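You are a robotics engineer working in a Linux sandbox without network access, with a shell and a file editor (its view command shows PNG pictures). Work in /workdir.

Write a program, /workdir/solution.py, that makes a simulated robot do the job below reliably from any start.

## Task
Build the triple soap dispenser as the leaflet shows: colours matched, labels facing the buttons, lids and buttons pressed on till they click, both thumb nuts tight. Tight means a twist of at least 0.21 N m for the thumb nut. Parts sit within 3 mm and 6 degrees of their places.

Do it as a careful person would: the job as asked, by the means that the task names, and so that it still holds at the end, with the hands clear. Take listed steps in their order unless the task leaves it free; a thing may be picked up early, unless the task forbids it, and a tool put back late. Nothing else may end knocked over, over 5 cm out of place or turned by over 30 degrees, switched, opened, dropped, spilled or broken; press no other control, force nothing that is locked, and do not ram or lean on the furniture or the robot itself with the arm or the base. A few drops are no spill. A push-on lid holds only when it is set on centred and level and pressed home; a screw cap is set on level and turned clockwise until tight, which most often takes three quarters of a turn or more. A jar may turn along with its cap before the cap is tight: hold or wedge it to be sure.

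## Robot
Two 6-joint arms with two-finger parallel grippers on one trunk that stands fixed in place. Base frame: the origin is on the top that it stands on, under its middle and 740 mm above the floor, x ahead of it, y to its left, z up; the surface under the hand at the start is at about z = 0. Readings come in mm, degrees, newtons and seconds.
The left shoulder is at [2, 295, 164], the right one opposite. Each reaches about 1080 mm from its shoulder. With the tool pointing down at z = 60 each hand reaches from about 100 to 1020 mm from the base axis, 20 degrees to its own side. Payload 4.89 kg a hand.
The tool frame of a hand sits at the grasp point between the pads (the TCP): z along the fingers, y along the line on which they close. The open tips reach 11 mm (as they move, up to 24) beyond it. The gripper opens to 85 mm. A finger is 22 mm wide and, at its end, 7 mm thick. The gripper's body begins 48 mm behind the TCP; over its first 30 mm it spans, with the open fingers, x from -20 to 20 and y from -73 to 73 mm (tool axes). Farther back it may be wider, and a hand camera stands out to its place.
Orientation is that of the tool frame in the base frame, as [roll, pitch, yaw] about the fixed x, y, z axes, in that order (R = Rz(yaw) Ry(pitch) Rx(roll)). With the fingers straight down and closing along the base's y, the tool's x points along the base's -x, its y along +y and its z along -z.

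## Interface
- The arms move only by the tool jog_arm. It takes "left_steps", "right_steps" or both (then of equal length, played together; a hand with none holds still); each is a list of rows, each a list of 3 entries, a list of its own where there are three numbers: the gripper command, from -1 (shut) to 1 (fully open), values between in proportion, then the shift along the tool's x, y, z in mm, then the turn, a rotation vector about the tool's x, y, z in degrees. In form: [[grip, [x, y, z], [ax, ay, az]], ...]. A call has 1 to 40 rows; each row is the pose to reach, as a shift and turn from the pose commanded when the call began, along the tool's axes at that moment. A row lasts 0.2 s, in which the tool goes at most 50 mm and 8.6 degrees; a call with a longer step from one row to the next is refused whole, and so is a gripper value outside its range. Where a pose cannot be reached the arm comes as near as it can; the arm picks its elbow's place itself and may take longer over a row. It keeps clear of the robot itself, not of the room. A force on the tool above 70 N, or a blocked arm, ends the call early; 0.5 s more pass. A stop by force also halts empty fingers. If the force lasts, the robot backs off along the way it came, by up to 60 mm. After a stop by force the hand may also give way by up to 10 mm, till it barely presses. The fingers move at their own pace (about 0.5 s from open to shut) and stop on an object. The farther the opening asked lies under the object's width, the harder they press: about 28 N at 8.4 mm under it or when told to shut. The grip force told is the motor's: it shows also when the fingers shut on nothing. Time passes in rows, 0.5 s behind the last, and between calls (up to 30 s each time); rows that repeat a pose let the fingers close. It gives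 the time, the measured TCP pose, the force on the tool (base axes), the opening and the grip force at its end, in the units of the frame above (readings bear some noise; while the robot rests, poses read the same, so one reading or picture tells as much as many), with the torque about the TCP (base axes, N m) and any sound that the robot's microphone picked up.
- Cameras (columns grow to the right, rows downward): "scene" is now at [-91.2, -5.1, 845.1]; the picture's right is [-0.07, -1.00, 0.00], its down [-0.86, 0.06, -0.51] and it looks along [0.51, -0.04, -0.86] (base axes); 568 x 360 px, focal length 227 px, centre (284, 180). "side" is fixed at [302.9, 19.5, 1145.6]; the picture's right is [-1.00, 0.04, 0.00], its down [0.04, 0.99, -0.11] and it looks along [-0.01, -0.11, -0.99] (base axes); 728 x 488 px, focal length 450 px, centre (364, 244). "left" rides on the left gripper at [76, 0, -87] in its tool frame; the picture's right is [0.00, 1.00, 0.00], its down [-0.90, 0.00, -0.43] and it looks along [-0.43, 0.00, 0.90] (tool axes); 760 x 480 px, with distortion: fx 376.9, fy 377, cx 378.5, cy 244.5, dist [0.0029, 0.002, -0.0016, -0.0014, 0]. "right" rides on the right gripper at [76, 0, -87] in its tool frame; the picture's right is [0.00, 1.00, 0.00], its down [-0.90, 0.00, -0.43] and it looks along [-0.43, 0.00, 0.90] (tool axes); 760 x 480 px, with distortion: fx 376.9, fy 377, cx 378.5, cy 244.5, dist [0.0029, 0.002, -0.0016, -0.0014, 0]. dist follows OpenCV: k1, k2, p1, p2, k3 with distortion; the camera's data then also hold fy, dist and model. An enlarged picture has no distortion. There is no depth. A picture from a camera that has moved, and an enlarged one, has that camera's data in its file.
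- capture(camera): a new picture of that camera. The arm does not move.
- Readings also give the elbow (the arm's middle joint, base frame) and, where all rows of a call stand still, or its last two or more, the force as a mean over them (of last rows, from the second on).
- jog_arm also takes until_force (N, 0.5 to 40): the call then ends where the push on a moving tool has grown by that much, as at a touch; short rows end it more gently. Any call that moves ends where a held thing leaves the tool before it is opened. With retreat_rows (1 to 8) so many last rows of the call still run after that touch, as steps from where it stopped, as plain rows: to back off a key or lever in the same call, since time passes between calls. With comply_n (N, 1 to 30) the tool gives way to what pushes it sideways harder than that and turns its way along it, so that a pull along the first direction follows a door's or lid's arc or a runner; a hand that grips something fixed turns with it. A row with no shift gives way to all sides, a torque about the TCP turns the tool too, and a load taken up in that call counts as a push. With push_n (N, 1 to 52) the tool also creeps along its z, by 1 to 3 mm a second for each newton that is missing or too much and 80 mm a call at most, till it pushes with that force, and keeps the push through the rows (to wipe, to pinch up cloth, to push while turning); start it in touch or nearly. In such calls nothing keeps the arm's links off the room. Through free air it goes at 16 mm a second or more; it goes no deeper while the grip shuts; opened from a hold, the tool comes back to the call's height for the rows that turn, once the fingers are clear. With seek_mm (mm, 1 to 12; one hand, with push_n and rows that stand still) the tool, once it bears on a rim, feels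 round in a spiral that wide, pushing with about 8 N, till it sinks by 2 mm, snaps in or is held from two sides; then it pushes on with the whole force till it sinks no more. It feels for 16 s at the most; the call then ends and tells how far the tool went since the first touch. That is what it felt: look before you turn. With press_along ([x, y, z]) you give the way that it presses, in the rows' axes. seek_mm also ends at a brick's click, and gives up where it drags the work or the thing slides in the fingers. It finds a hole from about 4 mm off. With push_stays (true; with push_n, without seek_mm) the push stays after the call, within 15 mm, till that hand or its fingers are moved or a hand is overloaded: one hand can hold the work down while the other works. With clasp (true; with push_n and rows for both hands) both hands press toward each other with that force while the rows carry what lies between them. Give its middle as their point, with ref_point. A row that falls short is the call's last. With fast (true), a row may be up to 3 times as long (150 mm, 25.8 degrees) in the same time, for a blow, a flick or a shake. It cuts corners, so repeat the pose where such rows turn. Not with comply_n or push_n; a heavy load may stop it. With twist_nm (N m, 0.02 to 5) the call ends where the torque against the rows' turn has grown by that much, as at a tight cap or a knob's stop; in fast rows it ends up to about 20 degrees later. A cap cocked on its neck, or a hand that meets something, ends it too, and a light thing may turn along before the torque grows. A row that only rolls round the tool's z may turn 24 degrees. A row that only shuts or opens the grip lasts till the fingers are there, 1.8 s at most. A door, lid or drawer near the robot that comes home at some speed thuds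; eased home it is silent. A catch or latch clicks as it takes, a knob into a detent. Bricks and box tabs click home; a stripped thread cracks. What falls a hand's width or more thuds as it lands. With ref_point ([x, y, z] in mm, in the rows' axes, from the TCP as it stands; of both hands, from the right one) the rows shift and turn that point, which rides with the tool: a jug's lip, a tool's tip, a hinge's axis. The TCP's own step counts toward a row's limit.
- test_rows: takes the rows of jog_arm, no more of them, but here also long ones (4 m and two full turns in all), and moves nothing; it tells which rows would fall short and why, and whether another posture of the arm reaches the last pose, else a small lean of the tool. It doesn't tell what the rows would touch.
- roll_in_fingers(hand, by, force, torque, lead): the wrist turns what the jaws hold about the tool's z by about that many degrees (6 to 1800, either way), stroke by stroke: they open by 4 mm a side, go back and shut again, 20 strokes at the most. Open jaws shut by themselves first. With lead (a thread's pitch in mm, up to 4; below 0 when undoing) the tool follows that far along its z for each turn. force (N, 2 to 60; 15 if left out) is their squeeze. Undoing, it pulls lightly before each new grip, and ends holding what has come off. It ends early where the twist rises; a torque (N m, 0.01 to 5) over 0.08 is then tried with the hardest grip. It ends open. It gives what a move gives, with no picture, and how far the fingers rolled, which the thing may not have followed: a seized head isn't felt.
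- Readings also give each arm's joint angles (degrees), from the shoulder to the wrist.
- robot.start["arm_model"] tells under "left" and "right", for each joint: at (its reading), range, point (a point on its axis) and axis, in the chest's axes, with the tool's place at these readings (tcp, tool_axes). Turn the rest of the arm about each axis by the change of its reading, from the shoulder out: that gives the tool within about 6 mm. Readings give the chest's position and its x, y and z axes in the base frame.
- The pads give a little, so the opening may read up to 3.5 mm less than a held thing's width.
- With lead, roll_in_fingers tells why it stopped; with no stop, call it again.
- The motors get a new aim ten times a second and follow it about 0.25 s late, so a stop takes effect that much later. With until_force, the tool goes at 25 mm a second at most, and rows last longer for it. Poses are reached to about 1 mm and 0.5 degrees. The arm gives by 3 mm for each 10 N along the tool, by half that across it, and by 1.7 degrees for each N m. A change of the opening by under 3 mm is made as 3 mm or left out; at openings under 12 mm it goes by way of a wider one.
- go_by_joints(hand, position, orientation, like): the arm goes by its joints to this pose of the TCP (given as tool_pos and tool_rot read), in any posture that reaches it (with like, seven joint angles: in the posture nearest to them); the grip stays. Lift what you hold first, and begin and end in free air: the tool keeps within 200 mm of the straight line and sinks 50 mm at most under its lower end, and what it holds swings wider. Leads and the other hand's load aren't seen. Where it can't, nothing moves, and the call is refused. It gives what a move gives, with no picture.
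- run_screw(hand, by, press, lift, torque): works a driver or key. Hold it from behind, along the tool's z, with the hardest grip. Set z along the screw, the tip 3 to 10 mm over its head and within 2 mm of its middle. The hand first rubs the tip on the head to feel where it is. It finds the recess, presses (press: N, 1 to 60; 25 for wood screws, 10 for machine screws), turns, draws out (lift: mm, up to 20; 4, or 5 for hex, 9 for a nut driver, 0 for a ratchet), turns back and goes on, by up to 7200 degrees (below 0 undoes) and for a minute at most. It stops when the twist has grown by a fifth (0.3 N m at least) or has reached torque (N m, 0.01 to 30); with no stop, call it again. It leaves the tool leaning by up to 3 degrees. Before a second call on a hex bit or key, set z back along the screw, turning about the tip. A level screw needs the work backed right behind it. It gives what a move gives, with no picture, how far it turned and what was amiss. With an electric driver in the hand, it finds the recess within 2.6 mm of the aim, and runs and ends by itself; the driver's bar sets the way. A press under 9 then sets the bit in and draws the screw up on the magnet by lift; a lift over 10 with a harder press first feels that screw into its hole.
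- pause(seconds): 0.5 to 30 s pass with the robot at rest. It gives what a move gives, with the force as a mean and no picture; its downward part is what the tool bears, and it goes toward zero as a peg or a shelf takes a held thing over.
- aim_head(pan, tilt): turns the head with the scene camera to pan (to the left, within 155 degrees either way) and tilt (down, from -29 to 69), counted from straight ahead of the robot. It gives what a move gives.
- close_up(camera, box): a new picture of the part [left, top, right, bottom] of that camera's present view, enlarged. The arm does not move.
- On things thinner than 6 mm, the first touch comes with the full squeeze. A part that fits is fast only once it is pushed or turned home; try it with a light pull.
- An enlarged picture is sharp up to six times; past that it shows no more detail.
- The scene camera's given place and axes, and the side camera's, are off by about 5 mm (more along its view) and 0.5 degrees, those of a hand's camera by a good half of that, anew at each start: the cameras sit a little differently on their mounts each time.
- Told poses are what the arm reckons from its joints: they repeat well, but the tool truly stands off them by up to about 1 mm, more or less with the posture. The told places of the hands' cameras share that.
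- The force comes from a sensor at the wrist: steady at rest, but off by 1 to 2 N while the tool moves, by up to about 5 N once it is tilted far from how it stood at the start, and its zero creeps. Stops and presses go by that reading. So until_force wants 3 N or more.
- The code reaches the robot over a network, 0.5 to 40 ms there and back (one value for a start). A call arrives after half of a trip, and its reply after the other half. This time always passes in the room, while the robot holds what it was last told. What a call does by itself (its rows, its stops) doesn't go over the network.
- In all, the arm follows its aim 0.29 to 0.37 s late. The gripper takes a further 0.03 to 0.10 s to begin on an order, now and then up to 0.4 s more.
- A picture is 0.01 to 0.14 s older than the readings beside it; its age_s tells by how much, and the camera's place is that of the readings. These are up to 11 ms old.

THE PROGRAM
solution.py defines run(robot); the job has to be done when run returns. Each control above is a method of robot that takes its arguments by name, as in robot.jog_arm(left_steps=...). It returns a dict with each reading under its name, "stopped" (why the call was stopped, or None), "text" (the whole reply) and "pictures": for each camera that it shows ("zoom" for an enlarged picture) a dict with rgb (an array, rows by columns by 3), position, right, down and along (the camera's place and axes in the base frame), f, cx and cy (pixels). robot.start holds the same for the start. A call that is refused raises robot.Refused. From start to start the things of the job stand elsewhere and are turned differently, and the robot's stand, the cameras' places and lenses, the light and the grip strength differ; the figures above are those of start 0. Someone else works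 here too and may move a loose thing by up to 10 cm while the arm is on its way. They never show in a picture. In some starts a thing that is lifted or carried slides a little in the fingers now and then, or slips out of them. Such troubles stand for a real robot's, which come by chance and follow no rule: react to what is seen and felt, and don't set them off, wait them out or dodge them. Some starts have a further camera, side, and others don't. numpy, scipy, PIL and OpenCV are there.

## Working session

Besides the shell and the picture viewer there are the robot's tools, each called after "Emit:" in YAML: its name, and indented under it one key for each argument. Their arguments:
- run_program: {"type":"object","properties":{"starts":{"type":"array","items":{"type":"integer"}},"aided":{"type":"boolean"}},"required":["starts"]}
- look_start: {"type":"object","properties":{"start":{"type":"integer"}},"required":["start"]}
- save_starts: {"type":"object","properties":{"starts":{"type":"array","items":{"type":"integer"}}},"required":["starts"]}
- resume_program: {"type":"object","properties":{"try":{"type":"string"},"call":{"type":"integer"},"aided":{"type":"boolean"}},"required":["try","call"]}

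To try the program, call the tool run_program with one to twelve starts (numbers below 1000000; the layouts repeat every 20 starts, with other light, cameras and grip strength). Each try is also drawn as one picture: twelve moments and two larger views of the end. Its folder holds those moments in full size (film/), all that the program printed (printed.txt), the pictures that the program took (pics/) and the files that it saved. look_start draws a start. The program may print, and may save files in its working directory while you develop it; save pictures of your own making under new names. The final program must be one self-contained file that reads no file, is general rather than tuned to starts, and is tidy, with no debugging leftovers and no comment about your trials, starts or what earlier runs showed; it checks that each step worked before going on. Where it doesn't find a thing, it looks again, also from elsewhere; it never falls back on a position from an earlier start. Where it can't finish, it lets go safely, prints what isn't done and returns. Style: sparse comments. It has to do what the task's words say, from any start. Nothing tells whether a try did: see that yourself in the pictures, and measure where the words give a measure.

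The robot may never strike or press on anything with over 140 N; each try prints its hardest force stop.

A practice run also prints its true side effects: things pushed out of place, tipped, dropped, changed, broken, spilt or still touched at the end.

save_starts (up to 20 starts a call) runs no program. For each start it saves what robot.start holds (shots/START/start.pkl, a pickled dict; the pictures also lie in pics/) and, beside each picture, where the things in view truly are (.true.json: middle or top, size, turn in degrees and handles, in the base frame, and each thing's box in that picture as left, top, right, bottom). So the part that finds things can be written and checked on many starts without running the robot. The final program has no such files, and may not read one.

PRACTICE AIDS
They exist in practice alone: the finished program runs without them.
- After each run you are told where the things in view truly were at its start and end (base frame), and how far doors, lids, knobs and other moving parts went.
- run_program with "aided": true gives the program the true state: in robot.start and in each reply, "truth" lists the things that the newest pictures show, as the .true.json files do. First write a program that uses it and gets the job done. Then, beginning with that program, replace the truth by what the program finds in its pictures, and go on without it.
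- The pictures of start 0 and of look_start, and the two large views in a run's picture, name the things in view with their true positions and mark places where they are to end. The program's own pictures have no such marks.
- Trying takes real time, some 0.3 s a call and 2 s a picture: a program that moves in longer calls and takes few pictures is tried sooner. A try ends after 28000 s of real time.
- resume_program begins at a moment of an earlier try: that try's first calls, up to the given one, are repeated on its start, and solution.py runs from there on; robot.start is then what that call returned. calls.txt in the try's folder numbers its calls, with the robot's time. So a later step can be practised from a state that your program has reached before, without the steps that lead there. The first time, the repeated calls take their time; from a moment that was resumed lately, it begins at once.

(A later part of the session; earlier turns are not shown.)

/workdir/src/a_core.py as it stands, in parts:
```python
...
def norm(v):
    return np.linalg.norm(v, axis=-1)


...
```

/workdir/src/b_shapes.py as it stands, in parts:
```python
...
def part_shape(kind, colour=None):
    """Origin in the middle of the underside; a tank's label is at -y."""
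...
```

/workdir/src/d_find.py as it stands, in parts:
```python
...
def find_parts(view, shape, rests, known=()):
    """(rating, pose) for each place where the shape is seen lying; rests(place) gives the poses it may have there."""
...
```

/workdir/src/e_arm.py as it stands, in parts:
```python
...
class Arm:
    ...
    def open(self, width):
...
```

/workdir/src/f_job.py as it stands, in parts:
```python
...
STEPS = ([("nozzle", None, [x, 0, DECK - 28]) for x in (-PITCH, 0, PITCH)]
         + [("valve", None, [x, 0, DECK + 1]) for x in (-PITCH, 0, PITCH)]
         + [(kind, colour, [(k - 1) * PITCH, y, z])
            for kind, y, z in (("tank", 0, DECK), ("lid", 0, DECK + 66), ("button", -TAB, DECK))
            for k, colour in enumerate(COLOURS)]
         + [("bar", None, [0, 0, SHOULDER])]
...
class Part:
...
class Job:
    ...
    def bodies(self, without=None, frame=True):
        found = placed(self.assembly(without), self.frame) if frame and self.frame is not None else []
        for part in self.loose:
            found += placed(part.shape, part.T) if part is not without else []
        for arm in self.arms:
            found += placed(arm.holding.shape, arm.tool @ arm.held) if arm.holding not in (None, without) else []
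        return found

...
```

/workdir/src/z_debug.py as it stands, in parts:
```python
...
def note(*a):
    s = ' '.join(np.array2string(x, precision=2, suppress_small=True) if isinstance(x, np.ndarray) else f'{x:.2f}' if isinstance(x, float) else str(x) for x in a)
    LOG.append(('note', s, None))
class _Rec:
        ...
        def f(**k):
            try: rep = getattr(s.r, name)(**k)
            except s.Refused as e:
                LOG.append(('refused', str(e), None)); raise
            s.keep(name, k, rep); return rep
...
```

```bash
cd /workdir && cat src/e_arm.py src/f_job.py src/z_debug.py mk.sh notes.py dev.py
```

```text
# ---------------------------------------------------------------- arms

class Trouble(Exception):
    """A step that did not work."""


class Arm:
    def __init__(self, robot, side, readings):
        self.robot, self.side, self.readings = robot, side, readings
        self.sign = 1 if side == "left" else -1
        model = robot.start["arm_model"][side]
        points = np.array(model["point"]) + robot.start["chest position"]
        self.base = points[0]
        self.offset = abs((points[6] - points[0]) @ model["axis"][1])
        self.wrist_length = abs((np.array(model["tcp"]) - model["point"][5]) @ model["axis"][6])
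        self.aim = self.tool
        self.grip = 1.0
        self.mount, self.gains = np.eye(4), np.ones(3)
        self.holding, self.held = None, None
        self.wide = View(robot.start["pictures"][side])
        self.camera = inv(self.tool) @ self.wide.told
        self.stirred = False
        self.heard = ""

    @property
    def tool(self):
        angles = self.readings[self.side + "_tool_rot"]
        return pose(self.readings[self.side + "_tool_pos"], Rotation.from_euler("xyz", angles, degrees=True).as_matrix())

    @property
    def opening(self):
        return float(self.readings[self.side + "_opening"])

    @property
    def force(self):
        return np.array(self.readings[self.side + "_contact_force"], float)

    @property
    def torque(self):
        return np.array(self.readings[self.side + "_ft_torque"], float)

    def call(self, name, **arguments):
        reply = getattr(self.robot, name)(**arguments)
        self.readings.update(reply)
        self.stirred |= name in ("jog_arm", "roll_in_fingers")
        self.heard += reply["text"]
        return reply

    def look(self, points=None, margin=6.0):
        """A picture from the hand camera, enlarged on the points if any are given."""
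        if self.stirred:
            self.call("pause", seconds=0.5)
            self.stirred = False
        box = None
        if points is not None:
            self.wide.T = self.tool @ self.camera @ self.mount
            pixels = self.wide.project(points)
            pad = margin * self.wide.scale(np.mean(points, 0))
            low, high = np.maximum(pixels.min(0) - pad, 0), np.minimum(pixels.max(0) + pad, self.wide.size)
            share = max(((high - low) / self.wide.size).max(), 0.25)
            if share < 0.85:
                half = self.wide.size * share / 2
                middle = np.clip((low + high) / 2, half, self.wide.size - half)
                box = [int(v) for v in (*(middle - half), *(middle + half))]
        if box:
            view = View(self.call("close_up", camera=self.side, box=box)["pictures"]["zoom"], self.mount, self.gains)
        else:
            view = View(self.call("capture", camera=self.side)["pictures"][self.side], self.mount, self.gains)
        view.tool = view.told @ inv(self.camera)
        view.hands = placed(gripper_shape(round(self.opening, 1))[:-3], view.tool)
        return view

    def arm_plane(self, place, axis):
        """The wrist's middle and the level direction in which the arm reaches out."""
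        wrist = place - self.wrist_length * axis
        d = wrist - self.base
        angle = np.arctan2(d[1], d[0]) + self.sign * np.arcsin(min(self.offset / norm(d[:2]), 1.0))
        return wrist, np.array([np.cos(angle), np.sin(angle), 0.0])

    def unrolled(self, place, axis):
        """The tool's axes with its last joint at zero."""
        x = unit(np.cross(np.cross(UP, self.arm_plane(place, axis)[1]), axis))
        return np.c_[x, np.cross(axis, x), axis]

    def roll(self, T):
        return yaw_of(self.unrolled(T[:3, 3], T[:3, 2]).T @ T[:3, :3])

    def room(self, T):
        """Roughly how far the pose is from folding the arm into itself or leaving its range."""
        wrist, out = self.arm_plane(T[:3, 3], T[:3, 2])
        plane = np.array([out, UP]).T
        elbow_end = wrist + 100 * self.unrolled(T[:3, 3], T[:3, 2])[:, 0]
        stretch = norm((elbow_end - self.base) @ plane)
        bulk = apply(T, [[100, 0, -100], [-58, 0, -105], [0, 73, -60], [0, -73, -60], [0, 0, 20]])
        return min(stretch - 140, 800 - stretch, norm((bulk - self.base) @ plane).min() - 85,
                   norm((wrist - self.base)[:2]) - self.offset - 15, 4 * (173 - abs(self.roll(T))))

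    def between(self, a, b, step=36.0, swing=8.0):
        """Poses from a to b, easing in and out, that keep the last joint in its range."""
        first, last = self.roll(a), self.roll(b)

        def at(t):
            place, axis = a[:3, 3] + t * (b - a)[:3, 3], unit(a[:3, 2] + t * (b - a)[:3, 2])
            return pose(place, self.unrolled(place, axis) @ turn([0, 0, first + t * (last - first)]))

        times = np.linspace(0, 1, 25)
        fine = [at(t) for t in times]
        spent = np.cumsum([0] + [max(norm((q - p)[:3, 3]) / step, norm(turn_of(inv(p) @ q)) / swing, 1e-6)
                                 for p, q in zip(fine, fine[1:])])
        shares = np.r_[0.4, np.ones(max(int(np.ceil(spent[-1] - 0.8)), 0)), 0.4]
        return [at(t) for t in np.interp(np.cumsum(shares) / shares.sum() * spent[-1], spent, times)]

    def rows(self, poses):
        steps = [inv(self.aim) @ T for T in poses]
        return {self.side + "_steps": [[self.grip, T[:3, 3].tolist(), turn_of(T).tolist()] for T in steps]}

    def play(self, poses, **options):
        """Goes through the poses; returns why the arm stopped early, if it did."""
        poses = list(poses)
        while poses:
            turned = np.cumsum([norm(turn_of(inv(p) @ q)) for p, q in zip([self.aim] + poses, poses[:40])])
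            count = max(int((turned < 170).sum()), 1)
            reply = self.call("jog_arm", **self.rows(poses[:count]), **options)
            if reply["stopped"] or "push_n" in options or "comply_n" in options:
                self.aim = self.tool
                return reply["stopped"]
            self.aim, poses = poses[count - 1], poses[count:]
        return None

    def route(self, stations, **pace):
        return [T for a, b in zip([self.aim] + list(stations), stations) for T in self.between(a, b, **pace)]

    def reaches(self, stations):
        try:
            reply = self.robot.test_rows(**self.rows(self.route(stations, step=400.0, swing=60.0)))
        except self.robot.Refused:
            return False
        return "short" not in reply["text"]

    def go(self, *stations, **pace):
        """Moves through free air."""
        stopped = self.play(self.route(stations, **pace))
        error = inv(self.tool) @ self.aim
        if norm(error[:3, 3]) > 1.2 or norm(turn_of(error)) > 0.5:
            self.aim = self.tool
        if stopped or norm((self.tool - stations[-1])[:3, 3]) > 15:
            raise Trouble(f"the {self.side} arm stopped on its way: {stopped or 'out of reach'}")

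    def toward(self, T):
        """The aim that should bring the measured pose to T."""
        return self.aim @ inv(self.tool) @ T

    def line(self, target, step, **options):
        n = int(np.ceil(max(norm((target - self.aim)[:3, 3]) / step, norm(turn_of(inv(self.aim) @ target)) / 6, 1)))
        change = inv(self.aim) @ target
        return self.play([self.aim @ pose(change[:3, 3] * i / n, turn(turn_of(change) * i / n))
                          for i in range(1, n + 1)], **options)

    def settle(self, T, within=0.3):
        """Takes up the joints' slack till the tool stands over T."""
        for _ in range(4):
            error = (T - self.tool)[:3, 3]
            if norm(error[:2]) < within and abs(error[2]) < 0.8 and norm(turn_of(inv(self.tool) @ T)) < 0.25:
                return
            self.line(self.toward(T), 10)

    def open(self, width):
        self.grip = float(np.clip(width / 42.5 - 1, -1, 1))
        for _ in range(3):
            self.play([self.aim])
            if (abs(self.opening - width) < 3.5 if width else self.readings[self.side + "_grasp_force"] > 10):
                return


# ---------------------------------------------------------------- the job

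# width and tips: where the fingers take it; entry: how deep it slides into its seat; period: its symmetry
Kind = namedtuple("Kind", "width tips grip_yaws grip_shifts entry period")
ANY_YAW = range(0, 360, 15)
KINDS = {
    "nozzle": Kind(24.0, 32.5, ANY_YAW, (0,), 28, 15),
    "valve": Kind(12.6, 20.0, ANY_YAW, (0,), 15, 15),
    "tank": Kind(52.0, 47.0, (0, 90, 180, 270), (0,), 12, 360),
    "lid": Kind(18.0, 13.5, range(0, 360, 45), (0,), 6, 90),
    "button": Kind(40.0, 9.0, (90, 270), (-3.5, 3.5), 16, 180),
    "bar": Kind(26.0, -4.0, (0, 180), (35,), 26, 180),
    "nut": Kind(30.0, 2.5, ANY_YAW, (0,), 18, 15),
}
STEPS = ([("nozzle", None, [x, 0, DECK - 28]) for x in (-PITCH, 0, PITCH)]
         + [("valve", None, [x, 0, DECK + 1]) for x in (-PITCH, 0, PITCH)]
         + [(kind, colour, [(k - 1) * PITCH, y, z])
            for kind, y, z in (("tank", 0, DECK), ("lid", 0, DECK + 66), ("button", -TAB, DECK))
            for k, colour in enumerate(COLOURS)]
         + [("bar", None, [0, 0, SHOULDER])]
         + [("nut", None, [x, 0, SHOULDER + 8]) for x in (-POST, POST)])


class Part:
    def __init__(self, kind, colour, T):
        self.kind, self.colour, self.T = kind, colour, T
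        self.shape, self.spec = part_shape(kind, colour), KINDS[kind]
        self.cloud = np.concatenate([surface_points(solid) for solid, _ in self.shape])
        self.corners = corners_of(self.shape)
        self.labelled = kind != "tank"

    def grasps(self):
        """Tool poses in the part's frame from which it can be fitted."""
        height = self.spec.tips + tip_reach(self.spec.width)
        return [pointing_down([0, 0, height], yaw) @ pose([shift, 0, 0])
                for yaw in self.spec.grip_yaws for shift in self.spec.grip_shifts]


class Job:
    def __init__(self, robot):
        readings = dict(robot.start)
        self.arms = [Arm(robot, side, readings) for side in ("left", "right")]
        self.frame = None
        self.trays = []
        self.loose = []
        self.fitted = []  # their poses are relative to the frame

    # ------------------------------------------------------------ what is where

    def assembly(self, without=None):
        return FRAME + [(solid.moved(part.T), material) for part in self.fitted if part is not without
                        for solid, material in part.shape]

    def bodies(self, without=None, frame=True):
        found = placed(self.assembly(without), self.frame) if frame and self.frame is not None else []
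        for part in self.loose:
            found += placed(part.shape, part.T) if part is not without else []
        for arm in self.arms:
            found += placed(arm.holding.shape, arm.tool @ arm.held) if arm.holding not in (None, without) else []
        return found

    def obstacles(self, without=None):
        clouds = [apply(part.T, part.cloud) for part in self.loose if part is not without]
        if self.frame is not None:
            clouds += [apply(self.frame, surface_points(solid)) for solid, _ in FRAME]
            clouds += [apply(self.frame @ part.T, part.cloud) for part in self.fitted if part is not without]
        return clouds

    def floor(self, place):
        on_tray = any((abs(apply(inv(T), place)[:2]) < half).all() for T, half in self.trays)
        return TRAY if on_tray or len(self.trays) < 2 else 0.0

    def rests(self, kind, place):
        z = self.floor(place) + (9 if kind == "bar" else 0)
        yaws = {"tank": range(0, 90, 10), "lid": range(0, 90, 10), "button": range(0, 180, 10), "bar": range(0, 180, 2)}
        return [pose([0, 0, z], yaw=a) for a in yaws.get(kind, [0])]

    def take_stock(self, view):
        """Notes the trays and the parts that the view shows and that are still missing."""
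        for level in (-0.055, -0.07, -0.045):
            for T, half in find_trays(view, level):
                if all(norm((T - other)[:3, 3]) > 150 for other, _ in self.trays):
                    self.trays.append((T, half))
        for kind in ("tank", "lid", "button", "valve", "bar", "nut", "nozzle"):
            for colour in {step[1] for step in STEPS if step[0] == kind}:
                have = self.loose + self.fitted + [arm.holding for arm in self.arms if arm.holding]
                missing = (sum(step[:2] == (kind, colour) for step in STEPS)
                           - sum((part.kind, part.colour) == (kind, colour) for part in have))
                if missing:
                    found = find_parts(view, part_shape(kind, colour), functools.partial(self.rests, kind), self.bodies())
                    self.loose += [Part(kind, colour, T) for _, T in found[:missing]]
                    for r, T in found: note('found', kind, colour, r, T[:3, 3])  #D

    def track_frame(self, view, close=False):
        shape, others = self.assembly(), self.bodies(frame=False)
        rating = 0.0
        if self.frame is not None:
            about = apply(inv(self.frame), view.tool[:3, 3])
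            sigmas, reaches = ([1.5, 1.5, 0.4, 0, 0, 0.1], (2, 0.8)) if close else ([3, 3, 0.4, 0, 0, 1], (4, 1.5))
            T, rating = fit([view], shape, self.frame, sigmas, reaches, others, about=about, count=2400)
            note('frame', close, rating, T[:3, 3], yaw_of(T), 'moved', (T - self.frame)[:3, 3])  #D
        if rating < 0.5:
            T = find_frame(view, shape, others)
            if T is None:
                return False
        self.frame = T
        return True

    def track_held(self, arm, view):
        part = arm.holding
        sigmas = [2, 0.5, 0.15, 0, 0.5, 2 if part.kind == "lid" else 0.2]
        T, rating = fit([view], part.shape, view.tool @ arm.held, sigmas, (3, 1.5, 0.7), self.bodies(part),
                        view.tool[:3, :3], apply(inv(arm.held), [0, 0, 15]), count=600)
        held = inv(view.tool) @ T
        note('held', rating, held[:3, 3], 'moved', (held - arm.held)[:3, 3], turn_of(held @ inv(arm.held)))  #D
        arm.held = held

    # ------------------------------------------------------------ getting about

    def lookout(self, arm):
        return pointing_down([440, arm.sign * 310, 420], 0, 22)

    def travel(self, arm, target):
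        """Goes up, across and down to the target."""
        other = self.arms[arm is self.arms[0]]
        if norm((other.aim - self.lookout(other))[:3, 3]) > 20:
            self.hop(other, self.lookout(other))
        self.hop(arm, target)

    def hop(self, arm, target):
        hang = apply(arm.held, arm.holding.corners)[:, 2].max() if arm.holding else 24
        far = norm((target - arm.aim)[:2, 3]) > 12 or norm(turn_of(inv(arm.aim) @ target)) > 8
        level = max(arm.aim[2, 3], target[2, 3], STUD_TOP + 20 + hang if far else 0)
        stations = [raised(T, level - T[2, 3]) for T in (arm.aim, target) if level > T[2, 3] + 1]
        arm.go(*stations, target)

    def pose_cost(self, arm, T, opening, clouds, watch=None):
        """How awkward it is to come straight down to that pose; infinite where it can't be done."""
        room = min(arm.room(raised(T, z)) for z in (0, 60, 130))
        if room < 0:
            return np.inf
        cost = abs(arm.roll(T)) / 30 + max(0, 25 - room) / 5
        for cloud in clouds:
            if norm(cloud[:, :2] - T[:2, 3]).min() < 150:
                gap = min(clearance(raised(T, z), opening, cloud) for z in (0, 20, 50))
                if gap < 1.5:
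                    return np.inf
                cost += max(0, 13 - gap) ** 2 / 5
                if watch is not None:
                    ray = (raised(T, 25) @ arm.camera)[:3, 3] - watch
                    along = (cloud - watch) @ unit(ray)
                    cost += 6 * ((along > 20) & (along < norm(ray)) & (norm(np.cross(cloud - watch, unit(ray))) < 6)).any()
        return cost

    def seats(self, part, place):
        return [pose(place, yaw=a) for a in range(0, 360, part.spec.period)]

    def plan(self, arm, part, place):
        """The best grasp by which the arm can take the part and fit it."""
        clouds, memo, options = self.obstacles(part), {}, []
        for grasp in part.grasps():
            costs = []
            for seat in self.seats(part, place):
                key = tuple(np.round(seat @ grasp, 2).ravel() + 0.0)
                if key not in memo:
                    memo[key] = self.pose_cost(arm, self.frame @ seat @ grasp, part.spec.width + 8, clouds,
                                               apply(self.frame @ seat, [0, 0, part.spec.entry]))
                costs.append(memo[key])
            options.append((min(costs) + self.pose_cost(arm, part.T @ grasp, part.spec.width + 14, clouds), grasp))
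        for cost, grasp in sorted(options, key=lambda o: o[0])[:5]:
            T = part.T @ grasp
            note('plan', cost, arm.roll(T), arm.room(T))  #D
            if cost < np.inf and arm.reaches([raised(arm.aim, 60), raised(T, 240 - T[2, 3]), raised(T, 60), T]):
                return grasp
        return None

    # ------------------------------------------------------------ steps

    def survey(self):
        for arm in self.arms:
            arm.go(raised(arm.aim, max(0, 340 - arm.aim[2, 3])), self.lookout(arm))
        for arm in reversed(self.arms):
            views = [arm.look()]
            self.travel(arm, pointing_down([420, 0, 330], 0, 22))
            views.append(arm.look())
            fingers = gripper_shape(round(arm.opening, 1))[:-3]
            for view in views:
                view.T, view.hands = arm.camera, []
            T, rating = fit(views, fingers, np.eye(4), [3, 3, 3, 0.05, 0.02, 0.1], (8, 4, 2, 1),
                            about=arm.camera[:3, 3], count=500)
            arm.mount = inv(arm.camera) @ inv(T) @ arm.camera
            arm.gains = colour_gains(views[0])
            note('mount', arm.side, rating, arm.mount[:3, 3], turn_of(arm.mount), arm.gains, arm.opening)  #D
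            LOG.append(('cal', (arm.side, arm.mount, arm.gains, arm.camera), None))  #D
            for view in reversed(views):
                view.T, view.hands, view.maps = view.told @ arm.mount, placed(fingers, view.tool), {}
                view.rgb *= np.float32(arm.gains)
            self.track_frame(views[1])
            self.take_stock(views[0])

    def pick(self, arm, part, place):
        if not part.labelled:
            self.travel(arm, pointing_down(apply(part.T, [0, 0, 170]) - [25, 0, 0]))
            view = arm.look(apply(part.T, part.corners), 15)
            part.T, rating = fit([view], part.shape, part.T, [5, 5, 0.3, 0, 0, 5], (6, 3, 1), self.bodies(part))
            angle = label_turn([view], part.colour, part.T, self.bodies(part))
            note('label', rating, angle)  #D
            part.T, part.labelled = part.T @ pose(yaw=angle), True
        grasp = self.plan(arm, part, place)
        if grasp is None:
            raise Trouble("no grasp")
        arm.grip = (part.spec.width + 14) / 42.5 - 1
        self.travel(arm, raised(part.T @ grasp, 60))
        view = arm.look(apply(part.T, part.corners), 12)
        T, rating = fit([view], part.shape, part.T, [4, 4, 0.2, 0, 0, 4 * (part.spec.period > 15)], (4, 2, 0.8), self.bodies(part), count=500)
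        note('seen', rating, T[:3, 3], yaw_of(T), 'moved', (T - part.T)[:3, 3])  #D
        if rating < 0.45:
            raise Trouble("the part is not where it was")
        part.T = T
        arm.go(raised(T @ grasp, 30))
        arm.settle(raised(T @ grasp, 28), 0.5)
        if arm.line(arm.toward(T @ grasp), 4, until_force=6):
            raise Trouble("the fingers met something")
        arm.open(0)
        note('grip', arm.opening, (arm.tool - T @ grasp)[:3, 3])  #D
        if abs(arm.opening - part.spec.width) > 2.5:
            raise Trouble("the grip missed")
        arm.holding, arm.held = part, inv(arm.tool) @ T
        arm.held[1, 3] = 0
        self.loose.remove(part)
        arm.go(raised(arm.aim, 60), step=15)
        self.track_held(arm, arm.look(apply(arm.tool @ arm.held, part.corners)))

    def insert(self, arm, part, place):
        clouds, entry = self.obstacles(), part.spec.entry
        seat = min(self.seats(part, place), key=lambda s: self.pose_cost(
            arm, self.frame @ s @ inv(arm.held), part.spec.width + 8, clouds, apply(self.frame @ s, [0, 0, entry])))

        def goal(height):
            return raised(self.frame @ seat @ inv(arm.held), height)

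        def gap():
            return (inv(self.frame @ seat) @ arm.tool @ arm.held)[:3, 3]

        self.travel(arm, goal(max(STUD_TOP + 20 - place[2], 60)))
        view = arm.look()
        self.track_held(arm, view)
        if not self.track_frame(view):
            raise Trouble("the frame is not in sight")
        arm.go(goal(entry + 14), step=20)
        view = arm.look(np.r_[apply(arm.tool @ arm.held, part.corners), apply(self.frame @ seat, part.corners)], 15)
        self.track_held(arm, view)
        self.track_frame(view, True)
        arm.line(arm.toward(goal(entry + 8)), 4)
        arm.settle(goal(entry + 4))
        zero = arm.force
        note('hover', gap(), zero)  #D
        arm.heard = ""
        stopped = arm.line(arm.toward(goal(-3)), 1.5, until_force=5)
        note('touch', gap(), arm.force - zero, stopped, 'click' in arm.heard)  #D
        if part.kind in ("lid", "button"):
            for f in (10, 15, 20, 25, 30, 40, 50):
                stopped = arm.play([arm.aim] * 5, push_n=f)
                note('push', f, gap(), arm.force - zero, stopped, 'click' in arm.heard)  #D
                if "click" in arm.heard:
                    note(arm.readings['text'])  #D
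                    break
        if part.kind == "nut":
            for by in (360, 720, 1800, 1800, 1800):
                reply = arm.call("roll_in_fingers", hand=arm.side, by=by, torque=0.3, lead=1.5)
                arm.aim = arm.tool
                note('roll', gap(), reply['text'])  #D
                if 'twist' in reply['text']:
                    break
        arm.open(part.spec.width + 8)
        arm.holding, part.T = None, seat
        self.fitted.append(part)
        arm.go(raised(arm.aim, 60), step=15)
        view = arm.look(apply(self.frame @ seat, part.corners), 20)
        T, rating = fit([view], part.shape, self.frame @ seat, [1, 1, 3, 0, 0, 2], (4, 2, 0.8), self.bodies(part), count=500)
        note('check', rating, (inv(self.frame @ seat) @ T)[:3, 3])  #D

    def build(self):
        self.survey()
        for kind, colour, place in STEPS:
            note('=====', kind, colour, place)  #D
            part = next(p for p in self.loose if (p.kind, p.colour) == (kind, colour))
            arm = self.arms[int(part.T[1, 3] < self.frame[1, 3])]
            self.pick(arm, part, place)
            self.insert(arm, part, place)


def run(robot):
    Job(robot).build()


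# ---- development only
import pickle as _pk, time as _tm, traceback as _tb
LOG = []
def note(*a):
    s = ' '.join(np.array2string(x, precision=2, suppress_small=True) if isinstance(x, np.ndarray) else f'{x:.2f}' if isinstance(x, float) else str(x) for x in a)
    LOG.append(('note', s, None))
class _Rec:
    def __init__(s, r): s.r = r; s.start = r.start; s.Refused = r.Refused; s.n = 0; s.keep('start', {}, r.start)
    def keep(s, name, k, rep):
        LOG.append((name, k, {a: (b if a != 'pictures' else {c: {x: y for x, y in p.items() if x != 'rgb'} for c, p in b.items()}) for a, b in rep.items()}))
    def __getattr__(s, name):
        def f(**k):
            try: rep = getattr(s.r, name)(**k)
            except s.Refused as e:
                LOG.append(('refused', str(e), None)); raise
            s.keep(name, k, rep); return rep
        return f
_run = run
def run(robot):
    t = _tm.time()
    try: _run(_Rec(robot))
    except Exception: _tb.print_exc(); raise
    finally:
        _pk.dump(LOG, open('log.pkl', 'wb')); print('real', round(_tm.time() - t), 'cpu', round(_tm.process_time()))
#!/bin/bash
# mk.sh dev|final
cd /workdir
if [ "$1" = final ]; then cat src/[a-y]_*.py | grep -v '#D$' > solution.py; else cat src/[a-z]_*.py > solution.py; fi
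python3 -c "import ast;ast.parse(open('solution.py').read())"
import pickle,sys,glob,re
for run in sorted(glob.glob('/workdir/runs/'+sys.argv[1])):
    L=pickle.load(open(run+'/log.pkl','rb'));n=-1;t=0;p=-1;print('#',run.split('/')[-1])
    for e in L:
        if e[2] is not None: n+=1;t=e[2].get('clock',t);p+=e[0] in('capture','close_up')
        if e[0] in('note','refused') and (len(sys.argv)<3 or re.search(sys.argv[2],e[1])):
            print(f'c{n} p{p} t{t:.0f}',' | '.join(l for l in re.sub(' +',' ',e[1]).split('\n') if not re.match('chest|head|.*joint|.*elbow',l)))
import glob,pickle,json,sys,time
import numpy as np
np.set_printoptions(precision=2,suppress=True,linewidth=170)
for f in sorted(glob.glob('/workdir/src/[a-y]_*.py')): exec(compile(open(f).read(),f,'exec'))
from PIL import Image,ImageDraw
def draw(view,items,others=(),up=1,count=500,label=''):
    im=cv2.resize(np.uint8(np.clip(view.rgb,0,255)),None,fx=up,fy=up,interpolation=cv2.INTER_CUBIC)
    for shape,T in items:
        o=Outline(view,shape,T,others,count)
        if len(o.points)<1: continue
        w=o.search(4).match(np.zeros(len(o.points)),1.2)[1]
        for p,k in zip(o.pixels,w): cv2.circle(im,tuple(int(round(a)) for a in ((p+.5)*up-.5)*16),12,(0,255,255) if k>.4 else (255,0,255),-1,cv2.LINE_AA,4)
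    im=np.ascontiguousarray(im[::-1,::-1]);cv2.putText(im,label,(4,18),0,.6,(255,255,0),2)
    return im
def sheet(ims,out,cols,sc=1):
    ims=[cv2.resize(i,None,fx=sc,fy=sc,interpolation=cv2.INTER_AREA) for i in ims]
    h=max(i.shape[0] for i in ims);w=max(i.shape[1] for i in ims)
    W=np.zeros((h*((len(ims)+cols-1)//cols),w*cols,3),np.uint8)
    for k,i in enumerate(ims): W[k//cols*h:k//cols*h+i.shape[0],k%cols*w:k%cols*w+i.shape[1]]=i
    Image.fromarray(W).save(out)
def geofit(views,grp,build,P,Ts,psig,gsig,fixed=(),others=None,reaches=(2,1,.6,.4),count=1200,pix=True):
    keys=[k for k in P if k not in fixed];P=dict(P);Ts=list(Ts);ng=len(Ts);po=0
    for reach in reaches:
        S=build(P);D=[build({**P,k:P[k]+.01}) for k in keys];O=[];J=[]
        for i,(v,g) in enumerate(zip(views,grp)):
            o=Outline(v,S,Ts[g],others[i] if others else (),count);o.search(max(2.5,reach*v.scale(apply(Ts[g],o.points.mean(0)))))
            dP=np.zeros((len(keys),len(o.points),3))
            for k in set(o.piece):
                s=S[k][0];rows=np.flatnonzero(o.piece==k);a,b=s.points[s.edges[:,0]],s.points[s.edges[:,1]];q=o.points[rows][:,None]
                t=np.clip(((q-a)*(b-a)).sum(2)/np.maximum(((b-a)**2).sum(1),1e-9),0,1);e=norm(a+t[...,None]*(b-a)-q).argmin(1);t=t[np.arange(len(e)),e][:,None]
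                for j,Dj in enumerate(D):
                    dv=(Dj[k][0].points-s.points)/.01;dP[j,rows]=dv[s.edges[e,0]]*(1-t)+dv[s.edges[e,1]]*t
            O.append(o);J.append(dP)
        def shifts(x):
            return [((o.view.project(apply(nudged(Ts[g],x[6*g:6*g+6]),o.points+np.tensordot(x[6*ng:-1],dP,1)))+x[-1]-o.pixels)*o.normals).sum(1) for o,g,dP in zip(O,grp,J)]
        x=align(O,shifts,list(psig)*ng+[gsig]*len(keys)+[1*pix],reach*3)
        Ts=[nudged(T,x[6*g:6*g+6]) for g,T in enumerate(Ts)]
        for k,dx in zip(keys,x[6*ng:]): P[k]+=dx
        for v in views: v.centre+=x[-1]
        po+=x[-1]
    print({k:round(float(v),2) for k,v in P.items()},'pix',round(po,2))
    return P,Ts
def load(run):
    import os
    run=glob.glob(f'/workdir/runs/{run}')[0]
    L=pickle.load(open(run+'/log.pkl','rb'))
    files=sorted(glob.glob(run+'/pics/*.png'),key=lambda f:int(os.path.basename(f).split('_')[0]));files=[f for f in files if not os.path.basename(f).startswith('000_')]
    acc={}
    for e in L:
        if e[2] is not None: acc.update(e[2]);e[2].update(acc)
    P=[e for e in L if e[0] in('capture','close_up')];files=files[len(files)-len(P):]
    for e,f in zip(P,files): e[2]['file']=f
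    return L,P
def mkview(e,mount=np.eye(4),gains=np.ones(3)):
    r=e[2];side=e[1]['camera'];p=dict(r['pictures']['zoom' if e[0]=='close_up' else side]);p['rgb']=np.array(Image.open(r['file']).convert('RGB'))
    v=View(p,mount,gains);v.side=side;v.r=r
    if side in('left','right'):
        v.tool=pose(r[side+'_tool_pos'],Rotation.from_euler('xyz',r[side+'_tool_rot'],degrees=True).as_matrix());v.hands=placed(gripper_shape(round(r[side+'_opening'],1))[:-3],v.tool)
    return v
```

View /workdir/start0/pics/000_side.png

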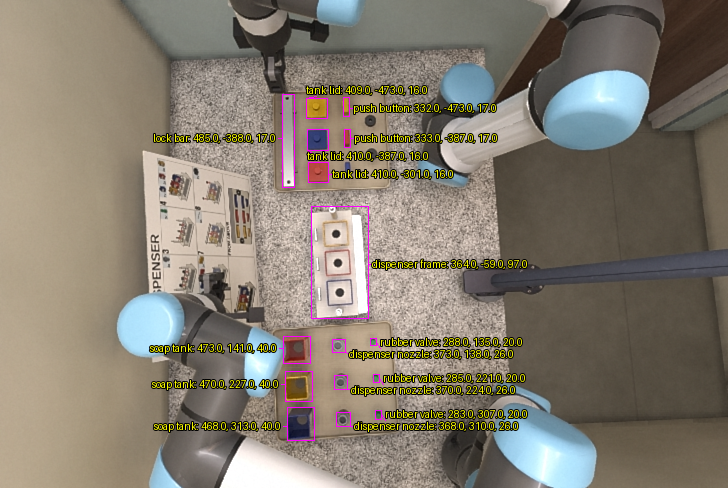

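```bash
cd /workdir && ls runs runs/006_start3 runs/006_start3/pics; python3 notes.py '006*'; cat mont.py; nproc; free -g
```

```text
runs:
002_start0
003_start0
004_start10
005_start10
005_start11
005_start15
005_start2
005_start3
005_start8
006_start3

runs/006_start3:
calls.txt
film
film.png
log.pkl
pics
printed.txt
solution.py

runs/006_start3/pics:
000_left.json
000_left.png
000_right.json
000_right.png
000_scene.json
000_scene.png
000_side.json
000_side.png
005_right.json
005_right.png
008_right.json
008_right.png
011_left.json
011_left.png
016_left.json
016_left.png
# 006_start3
c7 p1 t11 mount right 0.67 [ 1.22 1.7 -3.38] [-0. -0.02 0.3 ] [0.97 1.01 1.02] 85.20
c7 p1 t11 found tank blue 0.31 [ 402.62 -299.26 4. ]
c7 p1 t11 found lid red 0.80 [ 394.86 -215.55 4. ]
c7 p1 t11 found lid yellow 0.95 [ 417.88 -386.42 3.78]
c7 p1 t11 found button red 0.88 [ 329.54 -311.26 4.02]
c7 p1 t11 found button yellow 0.84 [ 341.42 -396.28 3.86]
c7 p1 t11 found button blue 0.65 [ 318.39 -226.27 3.87]
c7 p1 t11 found bar None 0.92 [ 480.78 -291.14 12.73]
c7 p1 t11 found nut None 0.65 [ 272.26 -365.02 4.25]
c7 p1 t11 found nut None 0.63 [ 260.18 -274.77 4.21]
c7 p1 t11 found nozzle None 0.34 [ 184.93 -398.12 3.94]
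c13 p3 t23 mount left 0.65 [-1.4 -0.69 5.26] [-0. 0.04 0.1 ] [0.94 1.03 1.04] 85.20
c13 p3 t23 frame False 0.89 [369.78 17.34 0.5 ] 32.95 moved [ 0.74 -0.53 -0.1 ]
c13 p3 t23 found tank red 0.79 [450.14 210.02 3.95]
c13 p3 t23 found tank yellow 0.78 [454.62 296.51 4.1 ]
c13 p3 t23 found lid blue 0.51 [470.36 395.88 4.07]
c13 p3 t23 found valve None 0.97 [269.58 306.09 3.98]
c13 p3 t23 found valve None 0.96 [264.92 220.29 3.99]
c13 p3 t23 found valve None 0.95 [274.35 391.84 3.97]
c13 p3 t23 found nozzle None 0.85 [359.01 387.67 3.91]
c13 p3 t23 found nozzle None 0.76 [349.61 215.49 4.07]
c13 p3 t23 found nozzle None 0.75 [354.54 301.78 3.93]
c13 p3 t23 ===== nozzle None [-70.0, 0, 50.0]
c13 p3 t23 plan inf -79.57 -74.40
c13 p3 t23 plan inf -94.57 -80.15
c13 p3 t23 plan inf -109.57 -65.51
c13 p3 t23 plan inf -124.57 -52.06
c13 p3 t23 plan inf -139.57 -40.82
import sys
from PIL import Image
# usage: mont.py out cols rot scale files...
out,cols,rot,sc=sys.argv[1],int(sys.argv[2]),int(sys.argv[3]),float(sys.argv[4])
ims=[Image.open(f).convert('RGB').rotate(rot) for f in sys.argv[5:]]
ims=[i.resize((int(i.width*sc),int(i.height*sc)),Image.LANCZOS) for i in ims]
w=max(i.width for i in ims);h=max(i.height for i in ims)
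W=Image.new('RGB',(w*cols,h*((len(ims)+cols-1)//cols)))
for k,i in enumerate(ims): W.paste(i,((k%cols)*w,(k//cols)*h))
W.save(out)
2
               total        used        free      shared  buff/cache   available
Mem:               3           0           3           0           0           3
Swap:              0           0           0
```

```bash
cd /workdir && python3 - <<'E'
s=open('src/f_job.py').read()
a=s.index('        for kind in ("tank", "lid", "button", "valve", "bar", "nut", "nozzle"):')
b=s.index('    def track_frame')
s=s[:a]+'''        known = self.bodies()
        found = [(rating, Part(kind, colour, T)) for kind, colour in {step[:2] for step in STEPS} if self.missing(kind, colour)
                 for rating, T in find_parts(view, part_shape(kind, colour), functools.partial(self.rests, kind), known)]
        for rating, part in sorted(found, key=lambda f: -f[0]):
            free = all(norm((part.T - other.T)[:2, 3]) > 22 for other in self.loose)
            note('found', part.kind, part.colour, rating, part.T[:3, 3], free)  #D
            if rating > 0.45 and free and self.missing(part.kind, part.colour):
                self.loose.append(part)

    def missing(self, kind, colour):
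        have = self.loose + self.fitted + [arm.holding for arm in self.arms if arm.holding]
        return (sum(step[:2] == (kind, colour) for step in STEPS)
                - sum((part.kind, part.colour) == (kind, colour) for part in have))

'''+s[b:]
open('src/f_job.py','w').write(s)
E
./mk.sh dev
```

```text
(no output)
```

Emit:
run_program:
  starts: [3,2,8]
  aided: true

```text
start 3: the program crashed; ended at 23 s after 13 calls; force stops 0; side effects: none; picture: runs/007_start3/film.png
truly, at the start (base frame, mm): dispenser frame middle [370.0, 19.0, 97.0], turned 33.0 degrees; dispenser nozzle middle [359.0, 389.0, 26.0], turned -93.0 degrees; rubber valve middle [274.0, 394.0, 20.0], turned -93.0 degrees; soap tank middle [454.0, 298.0, 40.0], turned -93.0 degrees; dispenser nozzle middle [355.0, 303.0, 26.0], turned -93.0 degrees; rubber valve middle [270.0, 308.0, 20.0], turned -93.0 degrees; soap tank middle [450.0, 212.0, 40.0], turned -93.0 degrees; dispenser nozzle middle [350.0, 217.0, 26.0], turned -93.0 degrees; rubber valve middle [265.0, 222.0, 20.0], turned -93.0 degrees; soap tank middle [459.0, 384.0, 40.0], turned -93.0 degrees; lock bar middle [481.0, -290.0, 17.0], turned -82.0 degrees; tank lid middle [418.0, -385.0, 16.0], turned -82.0 degrees; push button middle [342.0, -395.0, 17.0], turned -82.0 degrees; tank lid middle [396.0, -215.0, 16.0], turned -82.0 degrees; push button middle [331.0, -310.0, 17.0], turned -82.0 degrees; tank lid middle [407.0, -300.0, 16.0], turned -82.0 degrees
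truly, at the end (base frame, mm): dispenser frame middle [370.0, 19.0, 97.0], turned 33.0 degrees; dispenser nozzle middle [359.0, 389.0, 26.0], turned -93.0 degrees; rubber valve middle [274.0, 394.0, 20.0], turned -93.0 degrees; soap tank middle [454.0, 298.0, 40.0], turned -93.0 degrees; dispenser nozzle middle [355.0, 303.0, 26.0], turned -93.0 degrees; rubber valve middle [270.0, 308.0, 20.0], turned -93.0 degrees; soap tank middle [450.0, 212.0, 40.0], turned -93.0 degrees; dispenser nozzle middle [350.0, 217.0, 26.0], turned -93.0 degrees; rubber valve middle [265.0, 222.0, 20.0], turned -93.0 degrees; soap tank middle [459.0, 384.0, 40.0], turned -93.0 degrees; lock bar middle [481.0, -290.0, 17.0], turned -82.0 degrees; tank lid middle [418.0, -385.0, 16.0], turned -82.0 degrees; push button middle [342.0, -395.0, 17.0], turned -82.0 degrees; tank lid middle [396.0, -215.0, 16.0], turned -82.0 degrees; push button middle [331.0, -310.0, 17.0], turned -82.0 degrees; tank lid middle [407.0, -300.0, 16.0], turned -82.0 degrees
Traceback (most recent call last):
  File "solution.py", line 1130, in run
    try: _run(_Rec(robot))
         ~~~~^^^^^^^^^^^^^
  File "solution.py", line 1107, in run
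    Job(robot).build()
    ~~~~~~~~~~~~~~~~^^
  File "solution.py", line 1102, in build
    self.pick(arm, part, place)
    ~~~~~~~~~^^^^^^^^^^^^^^^^^^
  File "solution.py", line 1024, in pick
    raise Trouble("no grasp")
<run_path>.Trouble: no grasp
real 23 cpu 7
Traceback (most recent call last):
  File "solution.py", line 1130, in run
    try: _run(_Rec(robot))
         ~~~~^^^^^^^^^^^^^
  File "solution.py", line 1107, in run
    Job(robot).build()
    ~~~~~~~~~~~~~~~~^^
  File "solution.py", line 1102, in build
    self.pick(arm, part, place)
    ~~~~~~~~~^^^^^^^^^^^^^^^^^^
  File "solution.py", line 1024, in pick
    raise Trouble("no grasp")
<run_path>.Trouble: no grasp

start 2: the program crashed; ended at 142 s after 102 calls; force stops 0; side effects: none; picture: runs/007_start2/film.png
truly, at the start (base frame, mm): dispenser frame middle [334.0, 3.0, 97.0], turned 103.0 degrees; dispenser nozzle middle [358.0, 387.0, 26.0], turned -89.0 degrees; rubber valve middle [273.0, 385.0, 20.0], turned -89.0 degrees; soap tank middle [460.0, 303.0, 40.0], turned -89.0 degrees; dispenser nozzle middle [360.0, 301.0, 26.0], turned -89.0 degrees; rubber valve middle [275.0, 299.0, 20.0], turned -89.0 degrees; soap tank middle [461.0, 217.0, 40.0], turned -89.0 degrees; dispenser nozzle middle [361.0, 215.0, 26.0], turned -89.0 degrees; rubber valve middle [276.0, 214.0, 20.0], turned -89.0 degrees; soap tank middle [458.0, 389.0, 40.0], turned -89.0 degrees; lock bar middle [461.0, -317.0, 17.0], turned -93.0 degrees; tank lid middle [381.0, -399.0, 16.0], turned -93.0 degrees; push button middle [304.0, -395.0, 17.0], turned -93.0 degrees; tank lid middle [390.0, -227.0, 16.0], turned -93.0 degrees; push button middle [309.0, -309.0, 17.0], turned -93.0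 degrees; tank lid middle [386.0, -313.0, 16.0], turned -93.0 degrees
truly, at the end (base frame, mm): dispenser frame middle [334.0, 3.0, 97.0], turned 103.0 degrees; dispenser nozzle middle [350.0, -65.0, 72.0], turned -136.0 degrees; rubber valve middle [273.0, 385.0, 20.0], turned -89.0 degrees; soap tank middle [460.0, 303.0, 40.0], turned -89.0 degrees; dispenser nozzle middle [318.0, 70.0, 72.0], turned -120.0 degrees; rubber valve middle [275.0, 299.0, 20.0], turned -89.0 degrees; soap tank middle [461.0, 217.0, 40.0], turned -89.0 degrees; dispenser nozzle middle [334.0, 2.0, 72.0], turned -106.0 degrees; rubber valve middle [276.0, 214.0, 20.0], turned -89.0 degrees; soap tank middle [458.0, 389.0, 40.0], turned -89.0 degrees; lock bar middle [461.0, -317.0, 17.0], turned -93.0 degrees; tank lid middle [381.0, -399.0, 16.0], turned -93.0 degrees; push button middle [304.0, -395.0, 17.0], turned -93.0 degrees; tank lid middle [390.0, -227.0, 16.0], turned -93.0 degrees; push button middle [309.0, -309.0, 17.0], turned -93.0 degrees; tank lid middle [386.0, -313.0, 16.0], turned -93.0 degrees
Traceback (most recent call last):
  File "solution.py", line 1130, in run
    try: _run(_Rec(robot))
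         ~~~~^^^^^^^^^^^^^
  File "solution.py", line 1107, in run
    Job(robot).build()
    ~~~~~~~~~~~~~~~~^^
  File "solution.py", line 1102, in build
    self.pick(arm, part, place)
    ~~~~~~~~~^^^^^^^^^^^^^^^^^^
  File "solution.py", line 1024, in pick
    raise Trouble("no grasp")
<run_path>.Trouble: no grasp
real 126 cpu 18
Traceback (most recent call last):
  File "solution.py", line 1130, in run
    try: _run(_Rec(robot))
         ~~~~^^^^^^^^^^^^^
  File "solution.py", line 1107, in run
    Job(robot).build()
    ~~~~~~~~~~~~~~~~^^
  File "solution.py", line 1102, in build
    self.pick(arm, part, place)
    ~~~~~~~~~^^^^^^^^^^^^^^^^^^
  File "solution.py", line 1024, in pick
    raise Trouble("no grasp")
<run_path>.Trouble: no grasp

start 8: the program crashed; ended at 155 s after 105 calls; force stops 0; side effects: none; picture: runs/007_start8/film.png
truly, at the start (base frame, mm): dispenser frame middle [350.0, -31.0, 97.0], turned -159.0 degrees; dispenser nozzle middle [353.0, 348.0, 26.0], turned -94.0 degrees; rubber valve middle [268.0, 355.0, 20.0], turned -94.0 degrees; soap tank middle [446.0, 255.0, 40.0], turned -94.0 degrees; dispenser nozzle middle [346.0, 263.0, 26.0], turned -94.0 degrees; rubber valve middle [261.0, 269.0, 20.0], turned -94.0 degrees; soap tank middle [439.0, 169.0, 40.0], turned -94.0 degrees; dispenser nozzle middle [339.0, 177.0, 26.0], turned -94.0 degrees; rubber valve middle [255.0, 183.0, 20.0], turned -94.0 degrees; soap tank middle [452.0, 341.0, 40.0], turned -94.0 degrees; lock bar middle [464.0, -297.0, 17.0], turned -86.0 degrees; tank lid middle [395.0, -388.0, 16.0], turned -86.0 degrees; push button middle [318.0, -393.0, 17.0], turned -86.0 degrees; tank lid middle [383.0, -216.0, 16.0], turned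 -86.0 degrees; push button middle [313.0, -307.0, 17.0], turned -86.0 degrees; tank lid middle [389.0, -302.0, 16.0], turned -86.0 degrees
truly, at the end (base frame, mm): dispenser frame middle [350.0, -31.0, 97.0], turned -159.0 degrees; dispenser nozzle middle [415.0, -7.0, 72.0], turned -134.0 degrees; rubber valve middle [268.0, 355.0, 20.0], turned -94.0 degrees; soap tank middle [446.0, 255.0, 40.0], turned -94.0 degrees; dispenser nozzle middle [285.0, -56.0, 72.0], turned 151.0 degrees; rubber valve middle [261.0, 269.0, 20.0], turned -94.0 degrees; soap tank middle [439.0, 169.0, 40.0], turned -94.0 degrees; dispenser nozzle middle [351.0, -31.0, 72.0], turned -105.0 degrees; rubber valve middle [255.0, 183.0, 20.0], turned -94.0 degrees; soap tank middle [452.0, 341.0, 40.0], turned -94.0 degrees; lock bar middle [464.0, -297.0, 17.0], turned -86.0 degrees; tank lid middle [395.0, -388.0, 16.0], turned -86.0 degrees; push button middle [318.0, -393.0, 17.0], turned -86.0 degrees; tank lid middle [383.0, -216.0, 16.0], turned -86.0 degrees; push button middle [313.0, -307.0, 17.0], turned -86.0 degrees; tank lid middle [389.0, -302.0, 16.0], turned -86.0 degrees
Traceback (most recent call last):
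  File "solution.py", line 1130, in run
    try: _run(_Rec(robot))
         ~~~~^^^^^^^^^^^^^
  File "solution.py", line 1107, in run
    Job(robot).build()
    ~~~~~~~~~~~~~~~~^^
  File "solution.py", line 1102, in build
    self.pick(arm, part, place)
    ~~~~~~~~~^^^^^^^^^^^^^^^^^^
  File "solution.py", line 1024, in pick
    raise Trouble("no grasp")
<run_path>.Trouble: no grasp
real 129 cpu 18
Traceback (most recent call last):
  File "solution.py", line 1130, in run
    try: _run(_Rec(robot))
         ~~~~^^^^^^^^^^^^^
  File "solution.py", line 1107, in run
    Job(robot).build()
    ~~~~~~~~~~~~~~~~^^
  File "solution.py", line 1102, in build
    self.pick(arm, part, place)
    ~~~~~~~~~^^^^^^^^^^^^^^^^^^
  File "solution.py", line 1024, in pick
    raise Trouble("no grasp")
<run_path>.Trouble: no grasp
```

```bash
cd /workdir && python3 notes.py '007_start3' 'plan'; python3 notes.py '007_start2' | grep -v found;  python3 notes.py '007_start8' 'touch|check|plan'
```

```text
# 007_start3
c13 p3 t23 plan inf -44.57 -55.07
c13 p3 t23 plan inf -59.57 -34.55
c13 p3 t23 plan inf -74.57 -31.94
c13 p3 t23 plan inf -89.57 -33.42
c13 p3 t23 plan inf -104.57 -32.11
# 007_start2
c7 p1 t11 mount right 0.64 [ 0.95 -0.69 -1.93] [ 0. 0.03 -0.24] [0.97 1. 1.03] 85.00
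c13 p3 t23 mount left 0.62 [-1.25 2.21 -1.54] [ 0. -0.01 -0.05] [1.05 0.99 0.96] 85.00
c13 p3 t23 frame False 0.75 [335.37 4.02 -0.73] 103.56 moved [ 2.03 1.26 -1.04]
c13 p3 t23 ===== nozzle None [-70.0, 0, 50.0]
c13 p3 t23 plan 54.87 5.49 80.10
c17 p4 t32 seen 0.85 [359.09 387.39 4.1 ] -0.05 moved [-1.58 -1.6 0.05]
c21 p4 t37 grip 23.00 [ 0.21 -0.09 0.37]
c24 p5 t40 held 0.78 [ 1.13 -0.16 57.06] moved [ 0.66 -0.16 0.07] [-0. 0.28 -0.02]
c27 p6 t46 held 0.75 [ 0.86 -0.21 57.21] moved [-0.27 -0.05 0.15] [ 0. -0.48 -0. ]
c27 p6 t46 frame False 0.76 [335.07 2.57 -0.16] 103.59 moved [-0.3 -1.45 0.58]
c30 p7 t50 held 0.83 [ 0.95 -0.15 57.26] moved [0.09 0.06 0.05] [-0. 0.15 0. ]
c30 p7 t50 frame True 0.72 [334.77 2.6 -0.49] 103.52 moved [-0.3 0.03 -0.33]
c34 p7 t54 hover [ 0.09 0.18 32.52] [0.2 0.1 0. ]
c35 p7 t59 touch [-0.22 0.27 2.22] [-0.5 -0.3 1.1] stopped in row 23 (left hand): the force on the tool changed by as much as was asked; the commanded pose now lies on the row's line, as far along as the tool got False
c39 p8 t63 check 0.84 [-0.24 0.19 0.51]
c39 p8 t63 ===== nozzle None [0, 0, 50.0]
c39 p8 t63 plan 35.59 2.33 137.21
c43 p9 t70 seen 0.83 [361.94 214.88 3.96] 0.40 moved [-1.83 -1.84 -0.08]
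c48 p9 t76 grip 23.00 [-0.24 0.02 0. ]
c51 p10 t79 held 0.80 [ 0.51 -0.02 56.58] moved [ 0.36 -0.02 -0.05] [-0. 0.17 -0.01]
c54 p11 t84 held 0.75 [ 0.31 -0.05 56.67] moved [-0.2 -0.03 0.09] [-0. -0.35 -0. ]
c54 p11 t84 frame False 0.75 [335.38 2.76 -0.12] 103.58 moved [0.61 0.16 0.37]
c57 p12 t88 held 0.84 [ 0.48 -0.03 56.74] moved [0.17 0.02 0.07] [-0. 0.27 0. ]
c57 p12 t88 frame True 0.73 [334.72 2.62 -0.66] 103.56 moved [-0.65 -0.14 -0.54]
c62 p12 t92 hover [-0.04 -0.31 31.62] [0.5 0.1 0. ]
c63 p12 t98 touch [-0.11 -0.48 0.52] [-0.5 0.1 0.7] stopped in row 24 (left hand): the force on the tool changed by as much as was asked; the commanded pose now lies on the row's line, as far along as the tool got False
c67 p13 t102 check 0.85 [ 0.16 -0.26 0.73]
c67 p13 t102 ===== nozzle None [70.0, 0, 50.0]
c67 p13 t102 plan 54.48 3.27 99.49
c71 p14 t108 seen 0.84 [360.3 301.29 3.93] -0.05 moved [-2.07 -1.47 -0.06]
c78 p14 t116 grip 24.20 [0.1 0.01 0.24]
c81 p15 t118 held 0.78 [ 0.46 -0.08 56.87] moved [ 0.36 -0.08 0. ] [ 0. 0.27 -0.01]
c84 p16 t124 held 0.78 [ 0.22 -0.17 57. ] moved [-0.24 -0.09 0.13] [-0. -0.34 -0. ]
c84 p16 t124 frame False 0.81 [335.69 2.54 -0.18] 103.56 moved [ 0.97 -0.07 0.49]
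c87 p17 t128 held 0.84 [ 0.37 -0.11 57.06] moved [0.14 0.06 0.06] [-0. 0.17 0. ]
c87 p17 t128 frame True 0.68 [334.87 2.31 -0.47] 103.63 moved [-0.82 -0.24 -0.29]
c92 p17 t132 hover [-0.4 0.85 32.52] [-0.2 -0.1 -0.2]
c93 p17 t137 touch [ 0.52 -0.11 0.01] [ 0.3 -0.4 1. ] stopped in row 24 (left hand): the force on the tool changed by as much as was asked; the commanded pose now lies on the row's line, as far along as the tool got False
c97 p18 t141 check 0.83 [0.71 0.18 0.4 ]
c97 p18 t141 ===== valve None [-70.0, 0, 79.0]
c97 p18 t141 plan 16.26 44.22 6.11
c98 p18 t141 plan 16.28 -30.78 3.76
c99 p18 t141 plan 16.31 -45.78 6.11
c100 p18 t141 plan 16.49 29.22 2.42
c101 p18 t141 plan 16.76 59.22 6.11
# 007_start8
c13 p3 t23 plan 54.72 -2.93 78.98
c39 p7 t65 touch [ 0.25 -0.64 0.84] [0.1 0.7 0.8] stopped in row 24 (left hand): the force on the tool changed by as much as was asked; the commanded pose now lies on the row's line, as far along as the tool got False
c43 p8 t70 check 0.89 [-0.06 -0.48 1.13]
c43 p8 t70 plan 36.01 -6.22 141.83
c66 p12 t105 touch [ 0.05 -0.31 0.99] [-0.2 -0.3 0.8] stopped in row 24 (left hand): the force on the tool changed by as much as was asked; the commanded pose now lies on the row's line, as far along as the tool got False
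c70 p13 t109 check 0.88 [ 0.08 -0.03 0.82]
c70 p13 t109 plan 55.23 -4.48 101.35
c96 p17 t149 touch [0.11 0.13 0.85] [0.7 0.2 0.9] stopped in row 24 (left hand): the force on the tool changed by as much as was asked; the commanded pose now lies on the row's line, as far along as the tool got False
c100 p18 t153 check 0.86 [-0.03 0.49 0.65]
c100 p18 t153 plan 16.80 35.30 5.46
c101 p18 t153 plan 16.94 -39.70 5.46
c102 p18 t153 plan 17.30 50.30 5.46
c103 p18 t153 plan 17.44 -54.70 5.46
c104 p18 t153 plan 17.80 65.30 5.46
```

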